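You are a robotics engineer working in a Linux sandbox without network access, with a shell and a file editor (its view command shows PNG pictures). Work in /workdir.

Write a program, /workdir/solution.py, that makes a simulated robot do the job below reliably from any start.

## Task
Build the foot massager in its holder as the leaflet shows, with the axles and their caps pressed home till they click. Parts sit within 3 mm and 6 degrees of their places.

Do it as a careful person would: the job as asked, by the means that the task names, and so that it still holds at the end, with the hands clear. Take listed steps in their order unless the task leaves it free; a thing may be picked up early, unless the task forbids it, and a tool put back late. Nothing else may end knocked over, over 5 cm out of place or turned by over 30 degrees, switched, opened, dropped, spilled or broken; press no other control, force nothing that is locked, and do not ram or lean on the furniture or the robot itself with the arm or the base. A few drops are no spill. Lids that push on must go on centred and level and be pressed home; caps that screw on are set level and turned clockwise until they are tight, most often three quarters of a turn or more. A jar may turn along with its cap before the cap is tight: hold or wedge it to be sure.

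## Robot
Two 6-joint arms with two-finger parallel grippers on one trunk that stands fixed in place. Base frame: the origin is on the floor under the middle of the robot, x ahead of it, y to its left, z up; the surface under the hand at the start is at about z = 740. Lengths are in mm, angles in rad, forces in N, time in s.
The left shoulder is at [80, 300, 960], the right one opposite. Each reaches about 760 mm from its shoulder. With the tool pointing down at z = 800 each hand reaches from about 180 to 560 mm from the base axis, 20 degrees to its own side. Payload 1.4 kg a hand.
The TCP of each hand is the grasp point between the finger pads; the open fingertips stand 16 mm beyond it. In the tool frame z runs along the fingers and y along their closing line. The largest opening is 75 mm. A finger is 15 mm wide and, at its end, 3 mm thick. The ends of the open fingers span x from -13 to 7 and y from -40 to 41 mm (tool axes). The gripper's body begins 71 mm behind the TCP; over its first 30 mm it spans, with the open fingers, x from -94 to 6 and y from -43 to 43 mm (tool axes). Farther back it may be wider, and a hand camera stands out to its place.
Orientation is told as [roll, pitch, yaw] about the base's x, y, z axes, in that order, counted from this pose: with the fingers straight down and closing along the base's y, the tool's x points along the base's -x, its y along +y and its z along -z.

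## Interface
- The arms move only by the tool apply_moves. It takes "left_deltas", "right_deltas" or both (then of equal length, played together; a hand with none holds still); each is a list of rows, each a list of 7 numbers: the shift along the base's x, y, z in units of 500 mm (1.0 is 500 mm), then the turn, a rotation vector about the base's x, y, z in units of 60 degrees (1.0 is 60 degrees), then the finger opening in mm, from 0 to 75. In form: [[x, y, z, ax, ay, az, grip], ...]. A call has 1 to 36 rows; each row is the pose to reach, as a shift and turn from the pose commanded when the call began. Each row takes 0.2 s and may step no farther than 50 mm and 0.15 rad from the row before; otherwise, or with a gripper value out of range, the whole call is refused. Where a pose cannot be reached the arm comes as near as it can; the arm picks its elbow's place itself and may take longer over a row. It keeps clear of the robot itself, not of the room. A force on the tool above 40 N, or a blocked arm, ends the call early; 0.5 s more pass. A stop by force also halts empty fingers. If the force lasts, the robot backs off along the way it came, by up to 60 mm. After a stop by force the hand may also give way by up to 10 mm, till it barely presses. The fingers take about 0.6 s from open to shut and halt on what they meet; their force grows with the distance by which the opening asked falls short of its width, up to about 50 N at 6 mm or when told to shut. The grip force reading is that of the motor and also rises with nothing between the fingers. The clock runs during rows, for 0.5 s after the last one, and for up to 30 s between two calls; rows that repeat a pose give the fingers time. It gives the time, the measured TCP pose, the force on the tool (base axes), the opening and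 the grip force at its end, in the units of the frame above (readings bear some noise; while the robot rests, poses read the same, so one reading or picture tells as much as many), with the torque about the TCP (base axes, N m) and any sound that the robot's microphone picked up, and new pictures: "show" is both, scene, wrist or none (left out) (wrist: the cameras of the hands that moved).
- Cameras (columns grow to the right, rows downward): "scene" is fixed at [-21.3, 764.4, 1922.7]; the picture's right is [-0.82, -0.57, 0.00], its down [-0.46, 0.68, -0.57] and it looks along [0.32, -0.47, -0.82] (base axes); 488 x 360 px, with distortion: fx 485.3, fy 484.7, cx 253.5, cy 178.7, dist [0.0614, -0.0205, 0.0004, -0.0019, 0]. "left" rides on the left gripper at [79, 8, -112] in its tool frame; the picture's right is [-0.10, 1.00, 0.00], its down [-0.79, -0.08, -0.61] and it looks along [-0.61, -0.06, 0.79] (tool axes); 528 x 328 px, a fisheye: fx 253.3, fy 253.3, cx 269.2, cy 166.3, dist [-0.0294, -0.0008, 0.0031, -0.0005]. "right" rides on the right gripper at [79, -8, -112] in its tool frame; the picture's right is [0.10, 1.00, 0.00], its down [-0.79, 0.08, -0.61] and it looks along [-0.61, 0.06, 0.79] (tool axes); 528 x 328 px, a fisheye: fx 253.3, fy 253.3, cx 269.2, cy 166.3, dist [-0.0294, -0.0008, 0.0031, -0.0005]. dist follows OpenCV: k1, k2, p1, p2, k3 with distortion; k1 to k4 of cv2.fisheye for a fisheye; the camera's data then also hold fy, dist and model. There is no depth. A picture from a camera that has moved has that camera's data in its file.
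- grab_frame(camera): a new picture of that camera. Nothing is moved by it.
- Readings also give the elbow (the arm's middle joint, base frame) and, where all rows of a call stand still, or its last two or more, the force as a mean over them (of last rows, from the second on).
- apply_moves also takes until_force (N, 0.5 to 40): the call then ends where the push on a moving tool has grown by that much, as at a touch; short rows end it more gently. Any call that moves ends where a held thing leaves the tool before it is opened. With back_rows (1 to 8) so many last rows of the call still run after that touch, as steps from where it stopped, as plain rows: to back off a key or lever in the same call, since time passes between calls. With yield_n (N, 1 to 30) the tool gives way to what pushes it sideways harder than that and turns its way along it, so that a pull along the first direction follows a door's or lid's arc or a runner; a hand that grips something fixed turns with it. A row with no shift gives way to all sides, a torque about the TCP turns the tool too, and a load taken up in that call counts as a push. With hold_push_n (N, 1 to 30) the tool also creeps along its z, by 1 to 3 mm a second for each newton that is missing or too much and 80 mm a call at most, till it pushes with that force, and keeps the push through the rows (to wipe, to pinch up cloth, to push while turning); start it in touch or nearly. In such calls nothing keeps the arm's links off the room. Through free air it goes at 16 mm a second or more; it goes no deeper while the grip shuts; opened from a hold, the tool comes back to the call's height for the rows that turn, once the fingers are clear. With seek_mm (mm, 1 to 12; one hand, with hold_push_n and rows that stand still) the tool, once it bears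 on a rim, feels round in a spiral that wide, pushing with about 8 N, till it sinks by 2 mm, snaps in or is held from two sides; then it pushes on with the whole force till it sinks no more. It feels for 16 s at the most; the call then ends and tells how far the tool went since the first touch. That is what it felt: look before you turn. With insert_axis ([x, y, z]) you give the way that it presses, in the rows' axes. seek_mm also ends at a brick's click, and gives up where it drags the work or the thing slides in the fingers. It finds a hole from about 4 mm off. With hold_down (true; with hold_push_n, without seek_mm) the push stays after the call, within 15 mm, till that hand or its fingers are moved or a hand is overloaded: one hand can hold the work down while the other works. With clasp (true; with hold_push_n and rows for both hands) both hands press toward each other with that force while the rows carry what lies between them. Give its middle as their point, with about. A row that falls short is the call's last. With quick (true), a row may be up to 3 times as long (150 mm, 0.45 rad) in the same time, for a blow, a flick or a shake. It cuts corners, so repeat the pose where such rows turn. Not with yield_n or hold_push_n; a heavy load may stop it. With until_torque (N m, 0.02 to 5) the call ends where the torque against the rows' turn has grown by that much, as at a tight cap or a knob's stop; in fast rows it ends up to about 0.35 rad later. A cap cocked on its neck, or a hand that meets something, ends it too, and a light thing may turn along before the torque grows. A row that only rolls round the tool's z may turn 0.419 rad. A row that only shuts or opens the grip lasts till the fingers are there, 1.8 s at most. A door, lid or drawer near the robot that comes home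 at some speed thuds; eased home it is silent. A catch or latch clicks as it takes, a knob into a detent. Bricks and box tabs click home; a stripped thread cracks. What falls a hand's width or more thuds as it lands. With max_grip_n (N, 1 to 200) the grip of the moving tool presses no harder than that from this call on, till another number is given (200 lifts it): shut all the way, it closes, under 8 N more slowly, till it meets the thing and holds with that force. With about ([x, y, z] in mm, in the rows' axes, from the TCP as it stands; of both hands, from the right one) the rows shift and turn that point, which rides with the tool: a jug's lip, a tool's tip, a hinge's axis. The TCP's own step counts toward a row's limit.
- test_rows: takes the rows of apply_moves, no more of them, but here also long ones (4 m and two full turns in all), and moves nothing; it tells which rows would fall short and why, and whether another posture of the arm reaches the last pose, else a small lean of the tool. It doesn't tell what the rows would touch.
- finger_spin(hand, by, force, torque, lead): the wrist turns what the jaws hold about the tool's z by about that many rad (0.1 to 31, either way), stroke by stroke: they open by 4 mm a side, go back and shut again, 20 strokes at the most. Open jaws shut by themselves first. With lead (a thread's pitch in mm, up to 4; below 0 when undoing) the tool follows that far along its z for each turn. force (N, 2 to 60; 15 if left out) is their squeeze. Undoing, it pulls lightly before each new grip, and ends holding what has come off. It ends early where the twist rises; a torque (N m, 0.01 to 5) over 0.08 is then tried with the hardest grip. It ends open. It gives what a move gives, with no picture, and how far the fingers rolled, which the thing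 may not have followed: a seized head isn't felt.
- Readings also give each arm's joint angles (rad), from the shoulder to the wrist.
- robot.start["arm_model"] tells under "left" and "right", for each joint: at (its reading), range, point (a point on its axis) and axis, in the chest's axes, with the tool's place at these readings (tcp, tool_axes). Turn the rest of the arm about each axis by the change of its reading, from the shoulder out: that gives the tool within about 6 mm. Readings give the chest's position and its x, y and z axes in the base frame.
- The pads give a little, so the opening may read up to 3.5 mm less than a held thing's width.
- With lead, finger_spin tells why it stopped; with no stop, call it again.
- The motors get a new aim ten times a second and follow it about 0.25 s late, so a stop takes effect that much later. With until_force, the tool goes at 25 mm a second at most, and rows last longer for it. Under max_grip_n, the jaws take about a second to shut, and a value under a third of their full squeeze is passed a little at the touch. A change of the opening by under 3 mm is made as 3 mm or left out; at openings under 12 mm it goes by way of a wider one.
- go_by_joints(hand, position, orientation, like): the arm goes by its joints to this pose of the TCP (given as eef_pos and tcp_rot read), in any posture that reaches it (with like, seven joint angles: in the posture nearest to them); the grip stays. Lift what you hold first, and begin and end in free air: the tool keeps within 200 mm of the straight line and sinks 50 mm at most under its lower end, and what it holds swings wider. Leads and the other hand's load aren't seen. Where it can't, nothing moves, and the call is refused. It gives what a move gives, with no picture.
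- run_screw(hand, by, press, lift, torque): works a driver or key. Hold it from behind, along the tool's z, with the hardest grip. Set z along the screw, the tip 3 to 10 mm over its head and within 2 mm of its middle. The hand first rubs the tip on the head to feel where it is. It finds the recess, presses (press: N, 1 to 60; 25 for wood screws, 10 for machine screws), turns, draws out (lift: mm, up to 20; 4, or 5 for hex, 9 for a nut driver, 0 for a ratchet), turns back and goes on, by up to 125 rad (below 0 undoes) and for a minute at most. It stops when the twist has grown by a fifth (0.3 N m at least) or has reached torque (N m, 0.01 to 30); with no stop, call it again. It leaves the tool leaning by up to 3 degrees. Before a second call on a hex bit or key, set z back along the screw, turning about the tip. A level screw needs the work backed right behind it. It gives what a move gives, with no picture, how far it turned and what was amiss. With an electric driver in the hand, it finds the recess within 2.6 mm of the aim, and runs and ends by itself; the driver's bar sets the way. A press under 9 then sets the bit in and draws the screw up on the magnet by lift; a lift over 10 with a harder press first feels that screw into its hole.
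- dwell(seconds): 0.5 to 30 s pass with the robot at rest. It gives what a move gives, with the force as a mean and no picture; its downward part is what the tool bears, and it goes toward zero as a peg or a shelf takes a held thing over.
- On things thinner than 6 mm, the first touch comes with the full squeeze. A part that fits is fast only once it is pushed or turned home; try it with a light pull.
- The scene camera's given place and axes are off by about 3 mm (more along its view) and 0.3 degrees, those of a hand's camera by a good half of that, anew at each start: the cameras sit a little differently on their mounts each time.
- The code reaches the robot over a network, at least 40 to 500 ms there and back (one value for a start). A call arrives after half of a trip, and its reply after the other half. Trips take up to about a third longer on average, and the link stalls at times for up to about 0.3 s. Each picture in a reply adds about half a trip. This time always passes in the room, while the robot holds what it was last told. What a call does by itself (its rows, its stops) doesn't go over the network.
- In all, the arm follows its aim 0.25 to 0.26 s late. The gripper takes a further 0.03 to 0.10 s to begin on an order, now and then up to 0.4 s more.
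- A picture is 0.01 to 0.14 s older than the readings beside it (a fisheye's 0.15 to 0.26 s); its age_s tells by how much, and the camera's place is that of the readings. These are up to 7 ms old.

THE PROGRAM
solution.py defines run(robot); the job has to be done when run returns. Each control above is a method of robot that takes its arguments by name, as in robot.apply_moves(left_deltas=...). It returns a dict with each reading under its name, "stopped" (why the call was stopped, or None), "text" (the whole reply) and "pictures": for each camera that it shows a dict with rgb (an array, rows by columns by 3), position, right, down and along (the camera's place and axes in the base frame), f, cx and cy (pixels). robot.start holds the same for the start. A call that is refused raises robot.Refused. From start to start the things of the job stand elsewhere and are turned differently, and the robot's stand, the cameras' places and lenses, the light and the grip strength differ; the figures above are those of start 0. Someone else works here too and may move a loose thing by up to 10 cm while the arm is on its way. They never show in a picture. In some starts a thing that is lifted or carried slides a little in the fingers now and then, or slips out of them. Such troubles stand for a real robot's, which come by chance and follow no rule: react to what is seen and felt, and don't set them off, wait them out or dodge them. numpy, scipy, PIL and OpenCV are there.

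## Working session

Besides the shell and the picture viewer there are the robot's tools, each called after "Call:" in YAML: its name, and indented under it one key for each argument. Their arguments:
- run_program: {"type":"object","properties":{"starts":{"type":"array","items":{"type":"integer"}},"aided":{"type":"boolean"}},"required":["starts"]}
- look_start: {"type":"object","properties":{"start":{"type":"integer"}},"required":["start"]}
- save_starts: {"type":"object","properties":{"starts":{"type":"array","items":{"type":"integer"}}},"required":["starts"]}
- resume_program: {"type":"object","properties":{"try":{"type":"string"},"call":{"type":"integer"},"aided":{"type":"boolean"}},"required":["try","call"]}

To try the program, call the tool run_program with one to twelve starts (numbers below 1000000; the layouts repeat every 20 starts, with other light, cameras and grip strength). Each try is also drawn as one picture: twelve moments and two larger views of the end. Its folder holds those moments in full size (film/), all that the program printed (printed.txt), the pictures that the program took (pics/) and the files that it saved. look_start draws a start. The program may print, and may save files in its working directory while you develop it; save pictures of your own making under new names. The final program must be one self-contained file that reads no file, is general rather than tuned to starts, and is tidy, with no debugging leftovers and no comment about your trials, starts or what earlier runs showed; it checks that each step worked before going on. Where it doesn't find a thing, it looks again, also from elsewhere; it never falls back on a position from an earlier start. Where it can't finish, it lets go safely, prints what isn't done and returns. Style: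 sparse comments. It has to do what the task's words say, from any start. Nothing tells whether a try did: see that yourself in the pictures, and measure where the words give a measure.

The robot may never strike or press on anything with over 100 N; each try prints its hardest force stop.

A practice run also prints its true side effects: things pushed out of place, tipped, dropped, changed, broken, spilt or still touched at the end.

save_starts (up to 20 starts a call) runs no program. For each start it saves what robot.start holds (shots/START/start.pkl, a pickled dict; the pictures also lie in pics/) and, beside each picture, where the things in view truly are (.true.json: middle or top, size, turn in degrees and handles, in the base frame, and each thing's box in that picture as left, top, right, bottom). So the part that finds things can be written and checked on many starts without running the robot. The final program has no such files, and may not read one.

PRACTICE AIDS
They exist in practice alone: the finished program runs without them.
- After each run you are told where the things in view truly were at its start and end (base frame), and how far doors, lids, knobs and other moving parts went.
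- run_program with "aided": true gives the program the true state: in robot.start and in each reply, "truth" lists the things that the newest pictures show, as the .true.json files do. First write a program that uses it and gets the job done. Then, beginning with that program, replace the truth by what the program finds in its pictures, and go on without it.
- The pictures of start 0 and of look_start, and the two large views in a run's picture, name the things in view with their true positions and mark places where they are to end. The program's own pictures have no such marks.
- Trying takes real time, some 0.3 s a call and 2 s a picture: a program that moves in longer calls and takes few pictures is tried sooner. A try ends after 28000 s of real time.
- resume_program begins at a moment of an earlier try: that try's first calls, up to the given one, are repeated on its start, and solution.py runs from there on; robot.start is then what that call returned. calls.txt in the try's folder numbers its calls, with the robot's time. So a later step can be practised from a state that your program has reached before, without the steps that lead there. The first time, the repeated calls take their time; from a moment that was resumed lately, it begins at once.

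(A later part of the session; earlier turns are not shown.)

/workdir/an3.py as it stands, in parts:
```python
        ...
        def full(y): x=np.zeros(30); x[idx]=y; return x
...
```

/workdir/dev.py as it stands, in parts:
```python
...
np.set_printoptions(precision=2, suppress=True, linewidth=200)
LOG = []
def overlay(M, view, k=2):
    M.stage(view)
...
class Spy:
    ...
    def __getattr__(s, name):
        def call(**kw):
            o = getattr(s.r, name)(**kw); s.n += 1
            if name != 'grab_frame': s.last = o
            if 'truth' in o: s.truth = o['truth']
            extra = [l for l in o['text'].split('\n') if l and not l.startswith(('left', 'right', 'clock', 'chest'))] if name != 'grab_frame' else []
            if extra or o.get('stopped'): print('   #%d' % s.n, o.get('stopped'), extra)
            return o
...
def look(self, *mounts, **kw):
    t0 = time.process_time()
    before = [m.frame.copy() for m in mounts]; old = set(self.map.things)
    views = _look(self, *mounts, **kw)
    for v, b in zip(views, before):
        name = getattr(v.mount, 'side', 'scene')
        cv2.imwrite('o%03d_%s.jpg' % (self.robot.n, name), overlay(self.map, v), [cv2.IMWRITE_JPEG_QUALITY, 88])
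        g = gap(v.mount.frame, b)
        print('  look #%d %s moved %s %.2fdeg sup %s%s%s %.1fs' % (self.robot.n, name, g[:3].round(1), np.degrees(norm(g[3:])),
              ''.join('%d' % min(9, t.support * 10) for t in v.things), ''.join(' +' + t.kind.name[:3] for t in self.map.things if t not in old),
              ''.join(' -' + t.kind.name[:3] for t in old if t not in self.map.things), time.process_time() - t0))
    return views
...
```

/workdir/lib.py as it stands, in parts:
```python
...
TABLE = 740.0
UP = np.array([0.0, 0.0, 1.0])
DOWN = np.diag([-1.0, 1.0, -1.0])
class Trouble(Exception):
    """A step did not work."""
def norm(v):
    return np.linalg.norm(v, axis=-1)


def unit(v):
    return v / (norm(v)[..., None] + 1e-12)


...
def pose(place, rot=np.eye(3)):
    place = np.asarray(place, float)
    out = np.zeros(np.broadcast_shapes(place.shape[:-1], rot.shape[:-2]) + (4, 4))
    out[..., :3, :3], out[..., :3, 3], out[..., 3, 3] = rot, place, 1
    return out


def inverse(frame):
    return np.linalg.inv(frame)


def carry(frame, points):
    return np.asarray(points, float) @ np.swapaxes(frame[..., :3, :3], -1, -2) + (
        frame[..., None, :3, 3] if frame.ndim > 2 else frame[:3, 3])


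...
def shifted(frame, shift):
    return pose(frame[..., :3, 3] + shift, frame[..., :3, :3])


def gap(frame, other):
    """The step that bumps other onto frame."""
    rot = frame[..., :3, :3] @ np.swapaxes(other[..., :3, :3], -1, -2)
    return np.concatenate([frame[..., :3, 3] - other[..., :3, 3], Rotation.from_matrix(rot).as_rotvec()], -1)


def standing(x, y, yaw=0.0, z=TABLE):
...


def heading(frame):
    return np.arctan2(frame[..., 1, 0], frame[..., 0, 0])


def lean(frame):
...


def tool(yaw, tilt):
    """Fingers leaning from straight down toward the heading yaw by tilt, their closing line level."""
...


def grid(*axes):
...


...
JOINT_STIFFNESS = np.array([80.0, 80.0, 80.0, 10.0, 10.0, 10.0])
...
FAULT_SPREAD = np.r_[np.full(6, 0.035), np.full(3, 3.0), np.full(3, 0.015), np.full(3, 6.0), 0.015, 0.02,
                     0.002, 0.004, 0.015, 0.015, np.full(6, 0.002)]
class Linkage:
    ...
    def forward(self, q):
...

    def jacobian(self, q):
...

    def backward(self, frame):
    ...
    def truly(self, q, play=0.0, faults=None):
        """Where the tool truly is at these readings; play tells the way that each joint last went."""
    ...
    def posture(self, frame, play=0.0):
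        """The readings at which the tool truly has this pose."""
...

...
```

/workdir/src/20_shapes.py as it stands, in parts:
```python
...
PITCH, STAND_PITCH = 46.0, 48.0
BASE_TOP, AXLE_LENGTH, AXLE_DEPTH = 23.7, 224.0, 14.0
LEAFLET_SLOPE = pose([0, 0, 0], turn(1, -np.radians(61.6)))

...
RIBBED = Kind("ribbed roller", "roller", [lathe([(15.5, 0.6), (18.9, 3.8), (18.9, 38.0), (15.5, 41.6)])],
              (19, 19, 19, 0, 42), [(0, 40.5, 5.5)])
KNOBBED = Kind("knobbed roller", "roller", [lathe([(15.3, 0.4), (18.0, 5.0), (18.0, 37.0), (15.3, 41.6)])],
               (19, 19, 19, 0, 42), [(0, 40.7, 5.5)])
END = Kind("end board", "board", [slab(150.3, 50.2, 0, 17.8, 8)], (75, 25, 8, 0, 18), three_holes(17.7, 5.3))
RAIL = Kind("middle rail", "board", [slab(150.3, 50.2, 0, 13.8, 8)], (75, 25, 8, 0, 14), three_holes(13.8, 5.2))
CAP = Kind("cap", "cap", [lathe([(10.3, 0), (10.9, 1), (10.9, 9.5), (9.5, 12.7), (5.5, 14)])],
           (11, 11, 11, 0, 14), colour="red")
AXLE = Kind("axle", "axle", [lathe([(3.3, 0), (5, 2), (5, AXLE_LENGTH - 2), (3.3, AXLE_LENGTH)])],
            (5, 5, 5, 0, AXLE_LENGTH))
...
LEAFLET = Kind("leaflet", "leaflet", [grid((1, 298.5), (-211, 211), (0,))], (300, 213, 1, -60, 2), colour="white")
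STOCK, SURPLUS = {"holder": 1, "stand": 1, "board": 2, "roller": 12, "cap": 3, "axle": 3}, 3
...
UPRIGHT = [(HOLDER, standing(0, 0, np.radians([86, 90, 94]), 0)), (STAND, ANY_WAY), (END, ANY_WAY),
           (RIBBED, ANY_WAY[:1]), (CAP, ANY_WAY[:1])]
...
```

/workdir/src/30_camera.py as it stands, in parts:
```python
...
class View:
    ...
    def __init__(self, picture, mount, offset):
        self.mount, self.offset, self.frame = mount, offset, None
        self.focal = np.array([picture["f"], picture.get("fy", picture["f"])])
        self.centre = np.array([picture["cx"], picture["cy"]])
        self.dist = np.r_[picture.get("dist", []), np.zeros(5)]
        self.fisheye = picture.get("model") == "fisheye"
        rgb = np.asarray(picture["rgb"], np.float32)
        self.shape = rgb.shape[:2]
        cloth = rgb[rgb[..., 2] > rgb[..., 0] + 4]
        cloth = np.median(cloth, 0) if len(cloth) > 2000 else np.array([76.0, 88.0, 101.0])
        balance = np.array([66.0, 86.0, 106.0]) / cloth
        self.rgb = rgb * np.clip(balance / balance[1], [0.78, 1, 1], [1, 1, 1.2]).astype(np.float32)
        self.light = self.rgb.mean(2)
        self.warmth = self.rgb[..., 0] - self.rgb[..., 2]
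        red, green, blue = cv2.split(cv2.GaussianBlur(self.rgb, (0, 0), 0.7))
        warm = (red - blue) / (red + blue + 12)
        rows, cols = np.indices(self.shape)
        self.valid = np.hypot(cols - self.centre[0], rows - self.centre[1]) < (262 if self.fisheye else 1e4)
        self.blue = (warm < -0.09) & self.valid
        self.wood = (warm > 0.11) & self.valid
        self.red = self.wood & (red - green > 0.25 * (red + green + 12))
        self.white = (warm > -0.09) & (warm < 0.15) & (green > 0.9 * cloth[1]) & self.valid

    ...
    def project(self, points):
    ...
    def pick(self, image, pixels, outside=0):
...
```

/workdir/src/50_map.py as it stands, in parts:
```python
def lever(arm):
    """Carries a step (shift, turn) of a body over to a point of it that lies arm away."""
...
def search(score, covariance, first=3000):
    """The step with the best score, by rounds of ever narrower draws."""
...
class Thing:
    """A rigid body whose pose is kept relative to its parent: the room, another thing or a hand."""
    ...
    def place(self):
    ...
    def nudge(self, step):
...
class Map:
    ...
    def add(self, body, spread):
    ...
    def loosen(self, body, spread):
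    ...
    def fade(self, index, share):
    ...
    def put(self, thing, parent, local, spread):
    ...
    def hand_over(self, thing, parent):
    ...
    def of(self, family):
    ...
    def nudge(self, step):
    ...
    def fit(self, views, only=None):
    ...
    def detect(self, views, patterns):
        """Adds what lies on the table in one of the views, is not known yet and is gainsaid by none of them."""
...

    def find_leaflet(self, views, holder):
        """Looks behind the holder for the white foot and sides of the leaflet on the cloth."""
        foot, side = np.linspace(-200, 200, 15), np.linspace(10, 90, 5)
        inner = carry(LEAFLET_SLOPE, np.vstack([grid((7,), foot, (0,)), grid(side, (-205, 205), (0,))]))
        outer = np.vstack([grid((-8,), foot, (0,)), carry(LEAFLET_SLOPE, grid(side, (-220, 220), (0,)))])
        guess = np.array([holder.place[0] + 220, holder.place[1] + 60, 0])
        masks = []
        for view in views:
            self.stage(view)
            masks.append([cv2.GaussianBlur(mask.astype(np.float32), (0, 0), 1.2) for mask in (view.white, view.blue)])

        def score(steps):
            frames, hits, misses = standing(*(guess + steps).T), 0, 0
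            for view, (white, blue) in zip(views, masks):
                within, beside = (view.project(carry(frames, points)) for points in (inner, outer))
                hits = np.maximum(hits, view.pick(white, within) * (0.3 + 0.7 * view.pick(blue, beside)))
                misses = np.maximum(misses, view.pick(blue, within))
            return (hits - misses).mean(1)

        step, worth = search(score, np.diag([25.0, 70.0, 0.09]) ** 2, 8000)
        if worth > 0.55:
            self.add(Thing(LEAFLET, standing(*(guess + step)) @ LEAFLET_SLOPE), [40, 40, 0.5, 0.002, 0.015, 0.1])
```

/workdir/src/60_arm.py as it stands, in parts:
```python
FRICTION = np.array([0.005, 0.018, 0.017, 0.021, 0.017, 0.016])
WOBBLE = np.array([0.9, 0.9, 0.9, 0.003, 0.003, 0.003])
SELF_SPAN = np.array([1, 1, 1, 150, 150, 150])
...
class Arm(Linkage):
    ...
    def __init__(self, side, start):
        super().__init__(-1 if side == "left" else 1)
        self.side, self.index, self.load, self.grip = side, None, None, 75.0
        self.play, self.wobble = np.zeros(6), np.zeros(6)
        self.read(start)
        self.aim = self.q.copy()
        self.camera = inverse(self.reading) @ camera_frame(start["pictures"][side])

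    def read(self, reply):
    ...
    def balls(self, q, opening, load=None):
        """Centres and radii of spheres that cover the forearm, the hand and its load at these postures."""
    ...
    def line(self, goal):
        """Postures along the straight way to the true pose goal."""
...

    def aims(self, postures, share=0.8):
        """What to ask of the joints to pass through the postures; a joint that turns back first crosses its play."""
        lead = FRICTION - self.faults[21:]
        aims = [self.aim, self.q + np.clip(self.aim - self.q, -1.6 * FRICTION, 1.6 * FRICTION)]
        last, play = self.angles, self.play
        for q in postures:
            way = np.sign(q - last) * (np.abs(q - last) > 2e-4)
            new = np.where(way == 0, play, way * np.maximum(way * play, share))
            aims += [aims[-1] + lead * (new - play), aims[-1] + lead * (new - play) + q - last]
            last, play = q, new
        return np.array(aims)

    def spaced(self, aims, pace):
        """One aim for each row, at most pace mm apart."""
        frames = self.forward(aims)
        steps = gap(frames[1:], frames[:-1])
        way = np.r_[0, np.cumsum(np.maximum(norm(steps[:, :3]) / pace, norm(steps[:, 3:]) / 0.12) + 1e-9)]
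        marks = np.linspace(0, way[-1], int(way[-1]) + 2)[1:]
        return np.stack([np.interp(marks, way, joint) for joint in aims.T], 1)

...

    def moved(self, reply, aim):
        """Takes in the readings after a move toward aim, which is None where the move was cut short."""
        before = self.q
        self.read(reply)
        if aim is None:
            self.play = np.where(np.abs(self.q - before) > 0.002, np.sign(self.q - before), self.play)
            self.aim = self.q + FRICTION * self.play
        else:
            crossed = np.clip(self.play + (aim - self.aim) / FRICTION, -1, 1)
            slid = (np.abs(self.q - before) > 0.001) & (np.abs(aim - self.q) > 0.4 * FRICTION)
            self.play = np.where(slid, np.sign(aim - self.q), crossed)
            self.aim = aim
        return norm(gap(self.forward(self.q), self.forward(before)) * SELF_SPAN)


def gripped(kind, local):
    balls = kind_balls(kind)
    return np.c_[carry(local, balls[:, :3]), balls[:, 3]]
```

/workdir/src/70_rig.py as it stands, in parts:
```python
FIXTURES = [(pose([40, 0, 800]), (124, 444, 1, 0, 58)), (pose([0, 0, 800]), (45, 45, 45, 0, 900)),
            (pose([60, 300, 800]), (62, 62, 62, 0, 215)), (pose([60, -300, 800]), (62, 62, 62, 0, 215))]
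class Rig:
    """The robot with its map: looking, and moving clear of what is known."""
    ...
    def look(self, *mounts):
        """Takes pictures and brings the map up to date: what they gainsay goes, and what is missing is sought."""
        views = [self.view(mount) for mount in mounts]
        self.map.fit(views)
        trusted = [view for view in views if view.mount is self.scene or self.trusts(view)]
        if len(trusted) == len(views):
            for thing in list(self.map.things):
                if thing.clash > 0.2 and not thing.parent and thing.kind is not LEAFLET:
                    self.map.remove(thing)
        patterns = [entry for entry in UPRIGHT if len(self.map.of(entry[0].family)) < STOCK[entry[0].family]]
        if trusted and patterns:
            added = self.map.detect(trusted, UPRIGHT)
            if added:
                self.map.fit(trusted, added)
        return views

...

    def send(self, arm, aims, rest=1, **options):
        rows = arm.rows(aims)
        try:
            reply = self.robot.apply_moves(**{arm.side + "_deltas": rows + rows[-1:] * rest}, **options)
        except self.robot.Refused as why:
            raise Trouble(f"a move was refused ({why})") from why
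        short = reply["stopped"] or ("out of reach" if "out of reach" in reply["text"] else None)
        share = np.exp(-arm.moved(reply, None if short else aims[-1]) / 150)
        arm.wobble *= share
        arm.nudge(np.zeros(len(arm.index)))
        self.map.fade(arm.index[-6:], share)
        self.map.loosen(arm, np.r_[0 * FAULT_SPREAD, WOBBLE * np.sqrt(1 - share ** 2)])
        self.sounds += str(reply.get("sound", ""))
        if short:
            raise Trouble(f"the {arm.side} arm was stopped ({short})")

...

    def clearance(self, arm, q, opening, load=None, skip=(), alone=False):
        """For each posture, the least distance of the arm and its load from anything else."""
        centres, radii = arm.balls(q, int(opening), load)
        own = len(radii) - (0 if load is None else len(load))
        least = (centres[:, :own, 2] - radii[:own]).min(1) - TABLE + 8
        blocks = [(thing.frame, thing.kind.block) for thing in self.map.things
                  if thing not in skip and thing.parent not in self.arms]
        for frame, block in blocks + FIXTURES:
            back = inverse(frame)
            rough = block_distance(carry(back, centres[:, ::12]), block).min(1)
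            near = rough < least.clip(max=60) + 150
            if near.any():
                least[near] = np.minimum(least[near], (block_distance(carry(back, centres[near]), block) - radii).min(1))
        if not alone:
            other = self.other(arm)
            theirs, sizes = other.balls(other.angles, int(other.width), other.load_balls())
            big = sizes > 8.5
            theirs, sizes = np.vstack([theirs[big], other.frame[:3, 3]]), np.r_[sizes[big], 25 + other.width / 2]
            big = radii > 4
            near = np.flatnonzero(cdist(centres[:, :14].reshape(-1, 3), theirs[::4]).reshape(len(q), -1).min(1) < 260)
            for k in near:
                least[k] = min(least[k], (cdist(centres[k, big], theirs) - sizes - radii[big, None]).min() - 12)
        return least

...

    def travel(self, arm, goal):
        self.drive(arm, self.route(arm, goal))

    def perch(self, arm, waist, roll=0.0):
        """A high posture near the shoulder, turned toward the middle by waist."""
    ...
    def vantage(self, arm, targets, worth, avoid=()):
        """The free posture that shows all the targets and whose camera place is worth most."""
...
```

View /workdir/v/a.png

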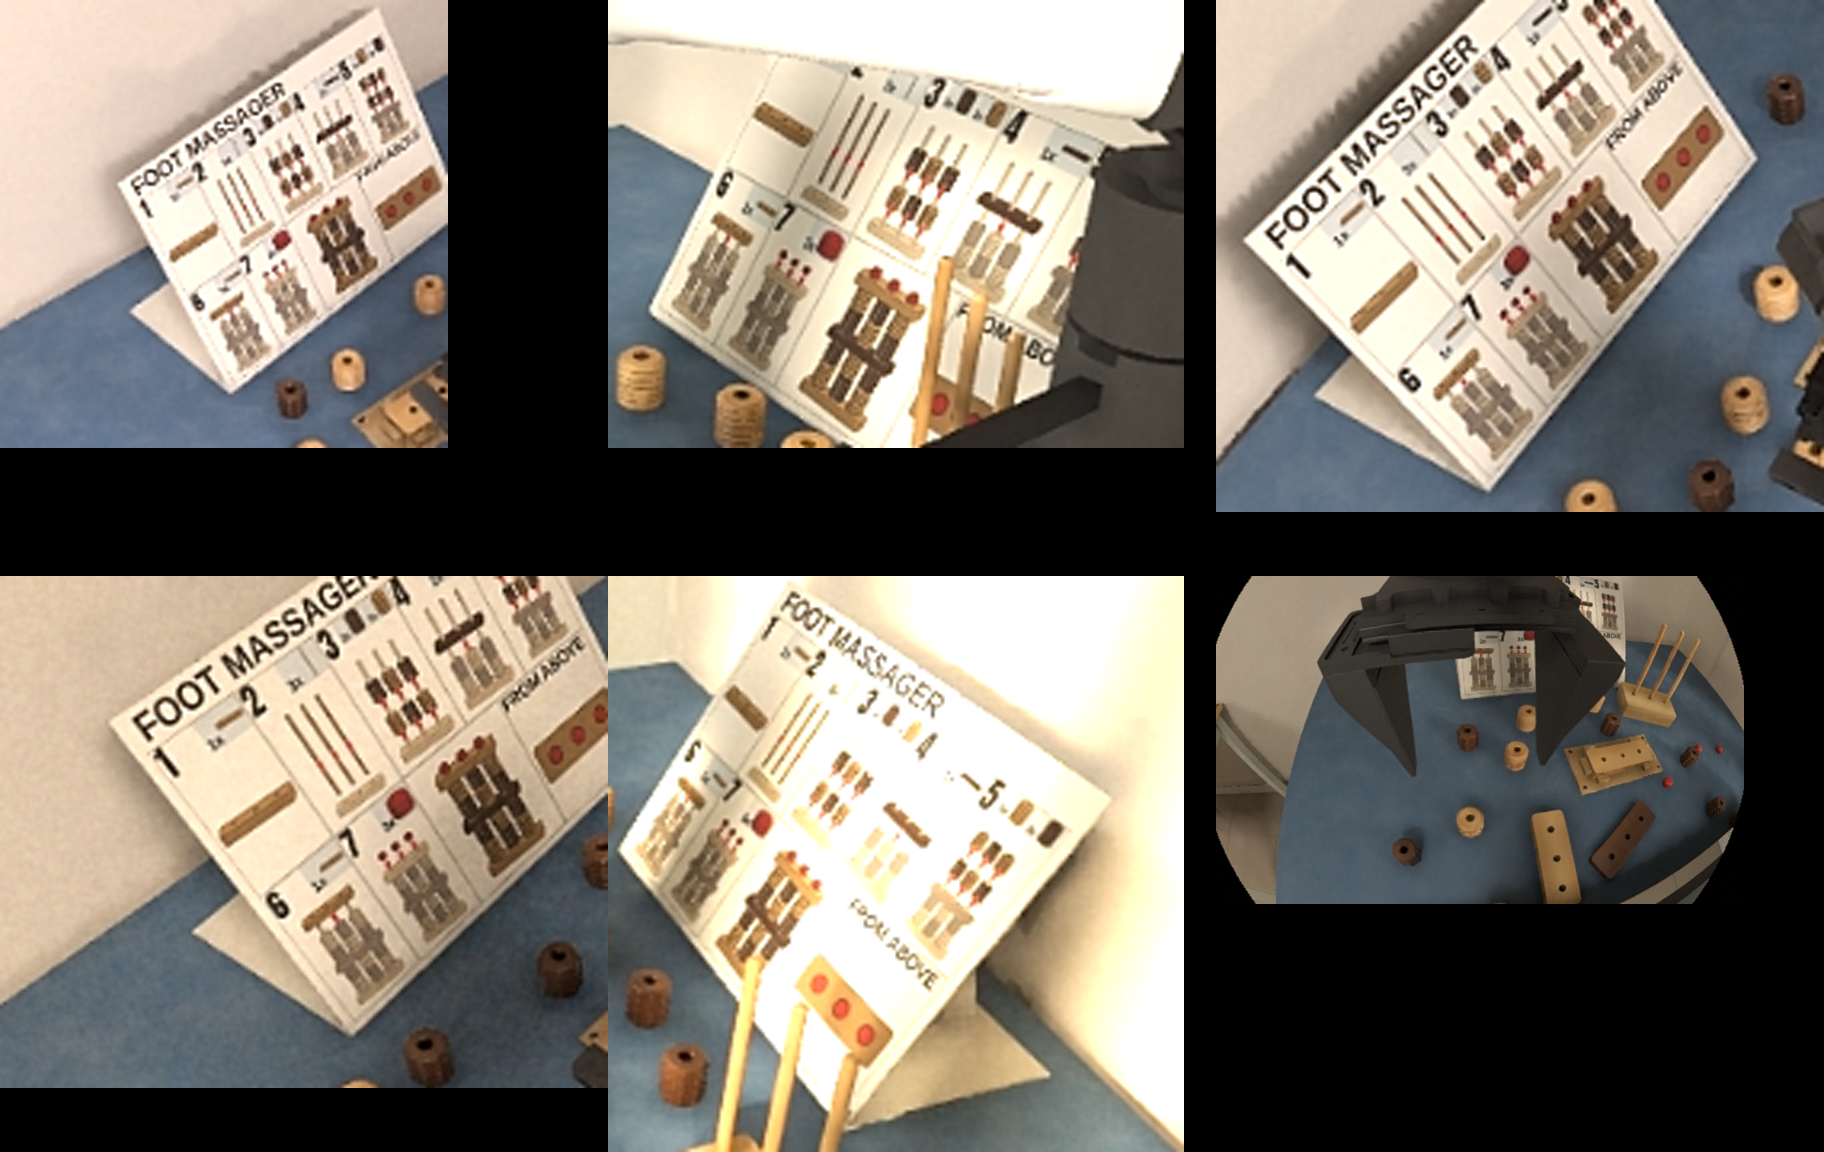

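```bash
cd /workdir && python3 - <<'EOF'
p='/workdir/src/30_camera.py'; s=open(p).read()
s=s.replace('''        self.blue = (warm < -0.09) & self.valid
''','''        glare = rgb[..., 0] > 190
        self.blue = (warm < -0.09) & ~glare & self.valid
''').replace('''        self.white = (warm > -0.09) & (warm < 0.15) & (green > 0.9 * cloth[1]) & self.valid''','''        self.white = ~self.blue & (warm < 0.15) & (green > 0.9 * cloth[1]) & self.valid''')
open(p,'w').write(s)

p='/workdir/src/20_shapes.py'; s=open(p).read()
s=s.replace("np.radians(61.6)","np.radians(61)")
open(p,'w').write(s)

p='/workdir/src/50_map.py'; s=open(p).read()
a=s.index('    def find_leaflet')
s=s[:a]+'''    def find_leaflet(self, view, holder):
        """Looks behind the holder for the white foot and sides of the leaflet on the cloth."""
        foot, side = np.linspace(-200, 200, 15), np.linspace(10, 90, 5)
        inner = carry(LEAFLET_SLOPE, np.vstack([grid((7,), foot, (0,)), grid(side, (-205, 205), (0,))]))
        outer = np.vstack([grid((-8,), foot, (0,)), carry(LEAFLET_SLOPE, grid(side, (-220, 220), (0,)))])
        guess = np.array([holder.place[0] + 220, holder.place[1] + 60, 0])
        white, blue = (cv2.GaussianBlur(mask.astype(np.float32), (0, 0), 1.2) for mask in (view.white, view.blue))

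        def score(steps):
            within, beside = (view.project(carry(standing(*(guess + steps).T), points)) for points in (inner, outer))
            return (view.pick(white, within) * (0.3 + 0.7 * view.pick(blue, beside)) - view.pick(blue, within)).mean(1)

        step, worth = search(score, np.diag([25.0, 70.0, 0.09]) ** 2, 8000)
        if worth > 0.55:
            self.add(Thing(LEAFLET, standing(*(guess + step)) @ LEAFLET_SLOPE), [6, 10, 0.5, 0.002, 0.01, 0.02])
'''
open(p,'w').write(s)

p='/workdir/src/60_arm.py'; s=open(p).read()
s=s.replace("FRICTION = np.array([0.005, 0.018, 0.017, 0.021, 0.017, 0.016])","FRICTION = np.array([0.006, 0.017, 0.016, 0.019, 0.016, 0.018])")
a=s.index('    def aims('); b=s.index('    def spaced(')
s=s[:a]+'''    def aims(self, postures):
        """What to ask of the joints to pass through the postures; a joint that turns back first crosses its play."""
        lead = FRICTION - self.faults[21:]
        aims, last, play = [self.aim], self.angles, self.play
        busy = np.abs(postures - last).max(0) > 0.15 * FRICTION
        for q in postures:
            play = np.where(busy & (np.abs(q - last) > 1e-4), np.sign(q - last), play * busy)
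            aims += [last + lead * play, q + lead * play]
            last = q
        return np.array(aims)

'''+s[b:]
a=s.index('    def moved('); b=s.index('def gripped(')
s=s[:a]+'''    def moved(self, reply, aim):
        """Takes in the readings after a move toward aim, which is None where the robot chose its own end."""
        before = self.q
        self.read(reply)
        if aim is None:
            self.sure, self.aim = False, self.q + 0.7 * FRICTION * np.tanh((self.q - before) / 0.005)
        else:
            self.aim = aim
        self.play = np.clip((self.aim - self.q) / FRICTION, -1, 1)
        return norm(gap(self.forward(self.q), self.forward(before)) * SELF_SPAN)


'''+s[b:]
s=s.replace("self.aim = self.q.copy()","self.aim, self.sure = self.q.copy(), True")
open(p,'w').write(s)

p='/workdir/src/70_rig.py'; s=open(p).read()
a=s.index('    def send('); b=s.index('    def clearance(')
s=s[:a]+'''    def order(self, arm, aim, control, **arguments):
        try:
            reply = getattr(self.robot, control)(**arguments)
        except self.robot.Refused as why:
            raise Trouble(f"a move was refused ({why})") from why
        short = reply["stopped"] or ("out of reach" if "out of reach" in reply["text"] else None)
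        share = np.exp(-arm.moved(reply, None if short else aim) / 150)
        arm.wobble *= share
        arm.nudge(np.zeros(len(arm.index)))
        self.map.fade(arm.index[-6:], share)
        self.map.loosen(arm, np.r_[0 * FAULT_SPREAD, WOBBLE * np.sqrt(1 - share ** 2)])
        self.sounds += str(reply.get("sound", ""))
        if short and aim is not None:
            raise Trouble(f"the {arm.side} arm was stopped ({short})")
        return reply

    def send(self, arm, aims, rest=1, **options):
        rows = arm.rows(aims)
        return self.order(arm, aims[-1], "apply_moves", **{arm.side + "_deltas": rows + rows[-1:] * rest}, **options)

    def anchor(self, arm):
        """Gives the arm, in free air, a commanded pose that is known again."""
        frame = arm.forward(arm.q)
        self.order(arm, arm.q.copy(), "go_by_joints", hand=arm.side, position=frame[:3, 3].tolist(),
                   orientation=Rotation.from_matrix(frame[:3, :3] @ DOWN).as_euler("xyz").tolist(),
                   like=np.insert(arm.q, 2, 0).tolist())
        arm.sure = True

    def drive(self, arm, postures, pace=30):
        aims = arm.spaced(arm.aims(postures), pace)
        for part in np.array_split(aims, (len(aims) + 32) // 33):
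            self.send(arm, part)

    def glide(self, arm, goal, pace=15):
        postures = arm.line(goal)
        if arm.leeway(postures).min() < 0:
            raise Trouble(f"a pose lies beyond the {arm.side} arm")
        self.drive(arm, postures, pace)

    def settle(self, arm, goal, point, slack):
        """Edges the hand on, with the fewest joints, until its point (tool frame) is within slack of the goal's."""
        sets = grid(*[(0, 1)] * 6)[1:]
        for _ in range(8):
            arm_of_point = lever(arm.frame[:3, :3] @ point)
            miss = arm_of_point @ gap(goal, arm.frame) / slack
            if norm(miss) < 1:
                return True
            slope = arm_of_point @ arm.jacobian(arm.q) / slack[:, None]
            steps = sets * (np.linalg.pinv(slope * sets[:, None]) @ miss)
            cost = norm(steps @ slope.T - miss) ** 2 + sets @ (norm(slope.T) * JERK) ** 2
            step = steps[cost.argmin()]
            way = np.sign(step)
            lead = np.maximum((arm.aim - arm.q) * way, 0.75 * FRICTION)
            self.send(arm, arm.spaced(np.array([arm.aim, np.where(way, arm.q + step + way * lead, arm.aim)]), 15))
        return False

    def grip(self, arm, opening, **options):
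        arm.grip = float(opening)
        self.send(arm, arm.aim[None], **options)

'''+s[b:]
s=s.replace('''    def travel(self, arm, goal):
''','''    def travel(self, arm, goal):
        if not arm.sure:
            self.anchor(arm)
''')
s=s.replace('''        patterns = [entry for entry in UPRIGHT if len(self.map.of(entry[0].family)) < STOCK[entry[0].family]]
        if trusted and patterns:
            added = self.map.detect(trusted, UPRIGHT)
            if added:
                self.map.fit(trusted, added)
''','''        if trusted and any(len(self.map.of(family)) < count for family, count in STOCK.items()):
            added = self.map.detect(trusted, UPRIGHT)
            if added:
                self.map.fit(trusted, added)
        for view in trusted:
            if self.map.of("holder") and not self.map.of("leaflet"):
                self.map.find_leaflet(view, self.map.of("holder")[0])
''')
s=s.replace("FIXTURES = [","JERK = np.array([0.001, 0.003, 0.003, 0.002, 0.002, 0.003])\nFIXTURES = [")
open(p,'w').write(s)
EOF
cat > src/80_plan.py <<'EOF'
# The leaflet's steps: what goes on the three axles from left to right, and how high above the base board.
STEPS = [((AXLE,) * 3, -AXLE_DEPTH), ((RIBBED, KNOBBED, RIBBED), 0), ((KNOBBED, RIBBED, KNOBBED), 42), ((RAIL,), 84),
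         ((KNOBBED, RIBBED, KNOBBED), 98), ((RIBBED, KNOBBED, RIBBED), 140), ((END,), 182), ((CAP,) * 3, 200)]
AXLE_TOP = BASE_TOP - AXLE_DEPTH + AXLE_LENGTH
OPENING = {"axle": 34, "roller": 58, "board": 70, "cap": 42}
HOVER = 30.0


def grips(kind):
    """Ways to hold an upright part, as tool poses in its frame."""
    found = []
    if kind is AXLE:
        for tilt, height in grid((60, 66, 72), (78, 90, 105)):
            found.append(pose([0, 0, height], tool(0, tilt)) @ pose([3, 0, -3]))
    elif kind.family == "roller":
        for tilt in range(10, 51, 5):
            found.append(pose([0, 0, 27], tool(0, tilt)) @ pose([3, 0, -4]))
    else:
        for tilt, along in grid(range(0, 51, 10 if kind is CAP else 5), (0,) if kind is CAP else (-60, -23, 0, 23)):
            height = 2 + 5 * (np.cos(np.radians(tilt)) + np.sin(np.radians(tilt)))
            found.append(pose([along, 0, height], tool(0, tilt)) @ pose([-2, 0, -11]))
    return np.array(found)


def turns(kind):
    """The turns about its own axis that leave a part as it is."""
    return standing(0, 0, np.radians(np.arange(0, 360, 180 if kind.family == "board" else 12)), 0)


def approach(kind, frames):
    """Where the hand waits before it takes a part and after it has let go."""
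    if kind is AXLE:
        return shifted(frames, -45 * unit(frames[..., :3, 2] * [1, 1, 0]) + 10 * UP)
    return shifted(frames, (55 if kind.family == "roller" else 45) * UP)


class Planner:
    """Rates the ways to take a part and to set it down; an infinite cost marks what cannot be done."""

    def __init__(self, rig):
        self.rig = rig

    def strain(self, arm, frames, opening, least, **options):
        """The cost of having the hand at each of these poses."""
        flat = frames.reshape(-1, 4, 4)
        cost = np.full(len(flat), np.inf)
        near = np.flatnonzero(arm.leeway(arm.backward(flat)) > -0.1)
        if len(near):
            q = arm.posture(flat[near])
            leeway = arm.leeway(q)
            good = (leeway > 0.06) & (norm(gap(arm.truly(q), flat[near]) * SELF_SPAN) < 1)
            if good.any():
                room = self.rig.clearance(arm, q[good], opening, alone=True, **options) - least
                cost[near[good]] = np.where(room > 0, 3 * np.exp(-room / 4) + 3 * np.exp(-leeway[good] / 0.12), np.inf)
        return cost.reshape(frames.shape[:-2])

    def at_table(self, arm, kind, frame, part):
        """The cost of taking or leaving a part at this frame, for each grip and turn, and the tool poses."""
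        frames = frame @ turns(kind)[None] @ grips(kind)[:, None]
        cost = self.strain(arm, frames, OPENING[kind.family], 3, skip=[part])
        for way in (approach(kind, frames), shifted(frames, 50 * UP)):
            good = np.isfinite(cost)
            cost[good] = np.maximum(cost[good], self.strain(arm, way[good], OPENING[kind.family], 3, skip=[part]))
        return cost, frames

    def at_seat(self, arm, kind, seat):
        """The cost of fitting a part, for each grip and turn, the tool poses there, and how far above it must let go."""
        frames = seat @ turns(kind)[None] @ grips(kind)[:, None]
        entry = AXLE_DEPTH if kind is AXLE else TABLE + AXLE_TOP - seat[2, 3]
        opening = 2 * kind.block[1] + 12
        cost, fall = np.zeros(frames.shape[:2]), np.full(frames.shape[:2], np.inf)
        going = np.ones(cost.shape, bool)
        for rise in np.r_[entry + HOVER, np.arange(entry, 0, -8), 0]:
            here = self.strain(arm, shifted(frames[going], rise * UP), opening, 3 if rise <= entry else 6)
            if rise > entry - 20:
                cost[going] = np.maximum(cost[going], here)
            going[going] = np.isfinite(here)
            fall[going] = rise
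        return cost + np.where(fall <= max(entry - 30, 0), fall / 60, np.inf), frames, fall

    def direct(self, parts, kind, seat):
        """The cheapest way to take one of the parts straight to its seat."""
        best = None
        for arm in self.rig.arms:
            ends, frames, fall = self.at_seat(arm, kind, seat)
            for part in parts if np.isfinite(ends).any() else ():
                starts, takes = self.at_table(arm, kind, part.frame, part)
                total = starts.min(1) + ends.min(1)
                k = total.argmin()
                if np.isfinite(total[k]) and (best is None or total[k] < best[0]):
                    best = total[k], arm, part, takes[k, starts[k].argmin()], frames[k, ends[k].argmin()], fall[k, ends[k].argmin()]
        return best
EOF
cat > src/90_job.py <<'EOF'
ROUGH = np.array([2.5, 2.5, 2.5, 0.04, 0.04, 0.04])
FINE = np.array([0.9, 0.9, 3.0, 0.025, 0.025, 0.05])


class Job(Rig):
    def __init__(self, robot):
        super().__init__(robot)
        self.plan = Planner(self)

    @property
    def holder(self):
        return self.map.of("holder")[0]

    def survey(self):
        for arm in self.arms:
            self.drive(arm, np.linspace(arm.angles, self.perch(arm, np.degrees(arm.angles[0])), 10))
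            self.drive(arm, np.linspace(arm.angles, self.perch(arm, -70), 10), 40)
        self.look(self.scene)
        for arm in self.arms:
            for waist, roll in ((30, 0), (25, 70), (-15, -70), (-30, 0)):
                self.drive(arm, np.linspace(arm.angles, self.perch(arm, waist, roll), 10), 40)
                self.look(arm)
        self.look(self.scene)

    def make_way(self, arm, frames):
        other = self.other(arm)
        postures = arm.posture(np.array(frames))
        theirs, sizes = other.balls(other.angles, int(other.width))
        for centres, radii in (arm.balls(q, 75) for q in postures):
            if (cdist(centres, theirs) - sizes - radii[:, None]).min() < 50:
                return self.travel(other, self.perch(other, -30))

    def take(self, arm, part, goal):
        kind = part.kind
        local = inverse(part.frame) @ goal
        self.make_way(arm, [goal, approach(kind, goal)])
        arm.grip = OPENING[kind.family]
        self.travel(arm, arm.posture(approach(kind, goal)))
        self.look(arm)
        self.glide(arm, part.frame @ local)
        self.look(arm)
        self.settle(arm, part.frame @ local, np.zeros(3), ROUGH)
        self.grip(arm, 0)
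        self.map.hand_over(part, arm)
        arm.load = part
        self.map.loosen(part, [0.7, 2, 0.7, 0.03, 0.02, 0.03])
        self.look(arm)
        self.glide(arm, shifted(arm.frame, 50 * UP))

    def aligned(self, arm, seat, rise):
        """The tool pose that holds the load on the axis of its seat, this far above it."""
        held = arm.load.frame
        yaw = heading(inverse(seat) @ held)
        if arm.load.kind.family == "board":
            yaw = np.pi * round(yaw / np.pi)
        return seat @ standing(0, 0, yaw, rise) @ inverse(arm.load.local)

    def watch(self, arm, target, postures):
        """Brings the other camera to where it sees the target from the side."""
        other = self.other(arm)
        sight = unit((target - (arm.truly(postures[0]) @ arm.camera)[:3, 3]) * [1, 1, 0])

        def worth(eyes):
            way = unit(target - eyes)
            return -np.abs(norm(target - eyes) - 190) / 100 - 2 * np.abs(way @ sight) - 2 * np.abs(way[:, 2] + 0.5)

        avoid = [arm.balls(q, 50) for q in postures]
        self.travel(other, self.vantage(other, target + grid((0,), (0,), (-15, 50)), worth, avoid))
EOF
python3 - <<'EOF'
p='/workdir/dev.py'; s=open(p).read()
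s=s.replace("LOG = []\n","""_out = open('log.txt', 'w', buffering=1)
def log(*a): print(*a, file=_out)
""").replace("print('   #%d'","log('   #%d'").replace("print('  look #","log('  look #")
s=s.replace("if extra or o.get('stopped')","extra += [k for k in o if not k.startswith(('left', 'right', 'clock', 'chest', 'text', 'stopped', 'pictures', 'truth'))] if name != 'grab_frame' else []\n            if extra or o.get('stopped')")
s+='''
_settle = Rig.settle
def settle(self, arm, goal, point, slack):
    n = self.robot.n; miss = lambda: (lever(arm.frame[:3, :3] @ point) @ gap(goal, arm.frame)) * [1, 1, 1, 57, 57, 57]
    m0 = miss(); ok = _settle(self, arm, goal, point, slack)
    log('  settle #%d' % self.robot.n, ok, self.robot.n - n, 'calls', m0.round(1), '->', miss().round(1))
    return ok
Rig.settle = settle
def keep(job, name):
    r = job.robot; job.robot = None
    pickle.dump(job, open('/workdir/keep/%s.pkl' % name if False else name + '.pkl', 'wb')) if False else None
    job.robot = r
'''
s=s[:s.index('def keep(')]
open(p,'w').write(s)
EOF
cat > exp2.py <<'EOF'
def run(robot):
    robot = Spy(robot)
    job = Job(robot); M = job.map
    job.survey()
    log({f: len(M.of(f)) for f in list(STOCK) + ['leaflet']})
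    for k in (1, 0, -1):
        seat = job.holder.frame @ pose([k * PITCH, 0, BASE_TOP - AXLE_DEPTH])
        t0 = time.process_time()
        cost, arm, part, take, end, fall = job.plan.direct([a for a in M.of('axle') if a.parent is not job.holder], AXLE, seat)
        log('PLAN', cost, arm.side, take[:3, 3], take[:3, 2], end[:3, 2], time.process_time() - t0)
        job.take(arm, part, take)
        log('width', arm.width, 'in hand', part.local[:3, 3], part.local[:3, 2])
        hover = arm.posture(shifted(end, (AXLE_DEPTH + HOVER) * UP))
        job.watch(arm, carry(seat, [0, 0, AXLE_DEPTH]), [hover, arm.posture(end)])
        job.travel(arm, hover)
        job.look(arm, job.other(arm))
        log('in hand', part.local[:3, 3], part.local[:3, 2])
        seat = lambda: job.holder.frame @ pose([k * PITCH, 0, BASE_TOP - AXLE_DEPTH])
        job.glide(arm, job.aligned(arm, seat(), AXLE_DEPTH + 7))
        job.look(arm, job.other(arm))
        log('in hand', part.local[:3, 3], part.local[:3, 2])
        job.settle(arm, job.aligned(arm, seat(), AXLE_DEPTH + 4), part.local[:3, 3], FINE)
        where = lambda: ((inverse(seat()) @ part.frame)[:3, 3].round(1), lean(part.frame).round(1), 'F', arm.force, 'lag', ((arm.aim - arm.q) * 1000).round())
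        log('above', *where())
        if k == 1:
            o = job.order(arm, None, 'apply_moves', right_deltas=[[0, 0, 0, 0, 0, 0, 0]] * 3, hold_push_n=28, seek_mm=5, insert_axis=[0, 0, -1])
            log('seek', o['clock'], *where())
        else:
            job.glide(arm, job.aligned(arm, seat(), 5), 5)
            log('down', *where())
            for f in (5, 10, 15, 20, 25, 30):
                job.send(arm, arm.spaced(np.array([arm.aim, arm.q + arm.jacobian(arm.q)[2] * -f / 1000 / JOINT_STIFFNESS]), 8), rest=2)
                log('press', f, *where())
            job.send(arm, arm.spaced(np.array([arm.aim, arm.q]), 15))
            log('relax', *where())
        job.look(arm, job.other(arm))
        log('seen', *where())
        job.grip(arm, 30)
        M.put(part, job.holder, pose([k * PITCH, 0, BASE_TOP - AXLE_DEPTH]), [.5, .5, 4, .02, .02, 0]); arm.load = None
        job.glide(arm, approach(AXLE, arm.frame))
        log('back', 'lag', ((arm.aim - arm.q) * 1000).round())
        job.anchor(arm)
        log('anchored', 'lag', ((arm.aim - arm.q) * 1000).round(), arm.force)
        job.look(arm, job.other(arm))
        log('axle', part.local[:3, 3], part.local[:3, 2] * 57)
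    job.travel(arm, job.perch(arm, 20)); job.look(arm, job.scene)
    for a in M.of('axle'): log('axle', a.local[:3, 3], a.local[:3, 2] * 57)
EOF
python3 build.py dev.py exp2.py
```

```text
1323 lines
```

Call:
run_program:
  starts: [2]

```text
start 2: the program crashed; ended at 160 s after 81 calls; force stops 1, the hardest at 68 N; side effects: fm base is still touched; picture: runs/007_start2/film.png
truly, at the start (base frame, mm): ribbed roller middle [277.0, 190.0, 761.0], turned 111.0 degrees; knobbed roller middle [214.0, -158.0, 761.0], turned -95.0 degrees; ribbed roller middle [509.0, -26.0, 761.0], turned -156.0 degrees; knobbed roller middle [317.0, -273.0, 761.0], turned -161.0 degrees; ribbed roller middle [323.0, 265.0, 761.0], turned -100.0 degrees; knobbed roller middle [291.0, -122.0, 761.0], turned -23.0 degrees; middle rail middle [242.0, -3.0, 747.0], turned -91.0 degrees; knobbed roller middle [393.0, -406.0, 761.0], turned -62.0 degrees; ribbed roller middle [498.0, 39.0, 761.0], turned -167.0 degrees; knobbed roller middle [480.0, -89.0, 761.0], turned -10.0 degrees; ribbed roller middle [278.0, -350.0, 761.0], turned -133.0 degrees; knobbed roller middle [353.0, 404.0, 761.0], turned 93.0 degrees; ribbed roller middle [355.0, 207.0, 761.0], turned -2.0 degrees; end board middle [230.0, 378.0, 749.0], turned -90.0 degrees; wooden axle middle [462.0, -192.0, 860.0], turned -85.0 degrees; wooden axle middle [466.0, -240.0, 860.0], turned -85.0 degrees
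truly, at the end (base frame, mm): ribbed roller middle [277.0, 190.0, 761.0], turned 111.0 degrees; ribbed roller middle [509.0, -26.0, 761.0], turned -156.0 degrees; knobbed roller middle [317.0, -273.0, 761.0], turned -161.0 degrees; ribbed roller middle [323.0, 265.0, 761.0], turned -100.0 degrees; knobbed roller middle [315.0, -186.0, 761.0], turned -83.0 degrees; middle rail middle [242.0, -3.0, 747.0], turned -91.0 degrees; knobbed roller middle [393.0, -406.0, 761.0], turned -62.0 degrees; ribbed roller middle [498.0, 39.0, 761.0], turned -167.0 degrees; knobbed roller middle [480.0, -89.0, 761.0], turned -10.0 degrees; ribbed roller middle [278.0, -350.0, 761.0], turned -133.0 degrees; knobbed roller middle [353.0, 404.0, 761.0], turned 93.0 degrees; ribbed roller middle [355.0, 207.0, 761.0], turned -2.0 degrees; end board middle [230.0, 378.0, 749.0], turned -90.0 degrees; wooden axle middle [378.0, 94.0, 873.0], turned 3.0 degrees; wooden axle middle [528.0, -244.0, 860.0], turned -100.0 degrees; wooden axle middle [517.0, -291.0, 860.0], turned -106.0 degrees
Traceback (most recent call last):
  File "solution.py", line 1297, in run
    job.settle(arm, job.aligned(arm, seat(), AXLE_DEPTH + 4), part.local[:3, 3], FINE)
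    ~~~~~~~~~~^^^^^^^^^^^^^^^^^^^^^^^^^^^^^^^^^^^^^^^^^^^^^^^^^^^^^^^^^^^^^^^^^^^^^^^^
  File "solution.py", line 1270, in settle
    m0 = miss(); ok = _settle(self, arm, goal, point, slack)
                      ~~~~~~~^^^^^^^^^^^^^^^^^^^^^^^^^^^^^^^
  File "solution.py", line 967, in settle
    self.send(arm, arm.spaced(np.array([arm.aim, np.where(way, arm.q + step + way * lead, arm.aim)]), 15))
    ~~~~~~~~~^^^^^^^^^^^^^^^^^^^^^^^^^^^^^^^^^^^^^^^^^^^^^^^^^^^^^^^^^^^^^^^^^^^^^^^^^^^^^^^^^^^^^^^^^^^^^
  File "solution.py", line 932, in send
    return self.order(arm, aims[-1], "apply_moves", **{arm.side + "_deltas": rows + rows[-1:] * rest}, **options)
           ~~~~~~~~~~^^^^^^^^^^^^^^^^^^^^^^^^^^^^^^^^^^^^^^^^^^^^^^^^^^^^^^^^^^^^^^^^^^^^^^^^^^^^^^^^^^^^^^^^^^^^
  File "solution.py", line 927, in order
    raise Trouble(f"the {arm.side} arm was stopped ({short})")
<run_path>.Trouble: the right arm was stopped (stopped in row 9 (right hand): the force on the tool passed its limit at 68 N (the readings are from after the stop); the commanded pose is now the measured one)
```

```bash
cd /workdir && cat runs/007_start2/log.txt
```

```text
  look #5 scene moved [ 0.  -0.2  4. ] 0.11deg sup 9999999999988898999980 +end +hol +mid +axl +axl +axl +axl +rib +kno +kno +rib +cap +cap +kno +rib +kno +kno +rib +rib +rib +rib +lea 2.2s
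  look #7 left moved [3.  0.8 4.4] 6.19deg sup 998000099998998990969 +cap 0.7s
  look #9 left moved [-2.6  2.6 -0.7] 0.36deg sup 9909399990998995 0.4s
  look #11 left moved [-0.9  8.5 -0.9] 0.55deg sup 90900009009000990539388 0.6s
  look #13 left moved [-1.3  2.2 -0.9] 0.43deg sup 090000099009907004 0.2s
  look #15 right moved [1.9 2.4 2.7] 2.55deg sup 9999999950999995899099 0.5s
  look #17 right moved [1.3 3.6 0.6] 0.57deg sup 90999999098999995 0.4s
  look #19 right moved [-1.3  1.2 -2.6] 0.83deg sup 90999890980097009990948 0.5s
  look #21 right moved [ 0.9 -1.4 -0.2] 0.27deg sup 509998990097009002 0.3s
  look #22 scene moved [0.5 0.4 0.7] 0.07deg sup 99999999799888989999950 0.4s
{'holder': 1, 'stand': 1, 'board': 2, 'roller': 12, 'cap': 3, 'axle': 3, 'leaflet': 1}
PLAN 0.018685739157500398 left [ 464.24 -185.71  836.86] [ 0.25 -0.83 -0.5 ] [ 0.82  0.27 -0.5 ] 0.46111184000000005
  look #24 left moved [-3.4 -0.3 -2.3] 0.59deg sup 990985885080 0.4s
  look #26 left moved [1.6 0.4 1. ] 0.44deg sup 9909949004 0.2s
  settle #27 True 1 calls [-1.4  0.1 -8.4  0.8  0.6 -0.4] -> [-0.1 -1.3  1.6 -0.  -0.5 -0.6]
  look #29 left moved [ 1.  -0.4  0.7] 0.28deg sup 9903859005 0.2s
width 8.9 in hand [74.81 -2.02 47.66] [-0.87 -0.   -0.5 ]
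  look #34 left moved [-0.4 -0.  -0.4] 0.35deg sup 89000999795993 0.5s
  look #34 right moved [-0.1  1.  -1. ] 0.87deg sup 8939999500959 0.5s
in hand [74.53 -2.34 49.34] [-0.87  0.   -0.5 ]
  look #37 left moved [ 0.1 -0.1  2.4] 0.37deg sup 89000999785893 0.4s
  look #37 right moved [-0.1  0.1 -0.3] 0.03deg sup 8939999500959 0.5s
in hand [74.56 -2.33 48.98] [-0.87  0.   -0.5 ]
  settle #45 False 8 calls [ 4.1 -2.  -5.1 -0.4 -0.5  0. ] -> [ 0.5 -1.2  2.7 -0.4 -0.2  0.9]
above [ 1.2  0.5 15.3] 0.5 F [-0.8 -0.8  1.8] lag [-1. 20. -1. -7. 18. -8.]
seek 94.8 [ 2.6  0.2 14.5] 0.8 F [-0.9  0.6  1.1] lag [-0.  3.  1. -4.  2. -0.]
  look #48 left moved [ 0.5 -2.   1.1] 0.52deg sup 09000499885903 0.4s
  look #48 right moved [ 0.  -0.2  0. ] 0.03deg sup 0904990500000 0.5s
seen [ 0.  -0.7 15.7] 0.2 F [-0.9  0.6  1.1] lag [-0.  3.  1. -4.  2. -0.]
back lag [  4. -55. -14.  22.   2.  19.]
anchored lag [ 2. -1.  1. -4. -1. -2.] [0.6 0.3 0.4]
  look #53 left moved [-0.3  0.2  0.4] 0.24deg sup 09030098808860994 0.5s
  look #53 right moved [-0.2 -0.2 -0.1] 0.01deg sup 0909880600900 0.5s
axle [46.16 -0.54  7.81] [-0.2  -0.34 57.  ]
PLAN 0.06634465835422154 right [ 466.84 -235.01  851.82] [ 0.57 -0.66 -0.5 ] [ 0.18  0.85 -0.5 ] 0.30878540600000015
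  look #55 right moved [-3.7  0.8  1.3] 0.07deg sup 8074000 -axl -axl -axl 0.2s
  look #57 right moved [ 0.  -1.  -0.9] 0.35deg sup 837301 0.1s
  settle #65 False 8 calls [ 7.   0.6 91.  -0.9 -4.  -1.4] -> [ 4.5  1.3 48.9  3.2 -7.   0.2]
  look #67 right moved [ 0.2 -0.   0.4] 0.21deg sup 807000 0.2s
width 0.0 in hand [42.72 11.21 33.98] [-0.84 -0.13 -0.53]
  look #72 right moved [ 2.9 -4.4 -2.9] 1.04deg sup 99983895900992 0.4s
  look #72 left moved [ 2.  -1.8  0.4] 0.86deg sup 9998389590992 0.4s
in hand [42.72 11.21 33.98] [-0.84 -0.13 -0.53]
  look #75 right moved [0.4 2.8 3.6] 0.80deg sup 9998389690491 0.5s
  look #75 left moved [-0.1 -0.2 -0.1] 0.09deg sup 9998389690491 0.5s
in hand [42.72 11.21 33.98] [-0.84 -0.13 -0.53]
   #81 stopped in row 9 (right hand): the force on the tool passed its limit at 68 N (the readings are from after the stop); the commanded pose is now the measured one ['stops so far: 1, the hardest at 68 N', 'stopped in row 9 (right hand): the force on the tool passed its limit at 68 N (the readings are from after the stop); the commanded pose is now the measured one', 'stops so far']
```

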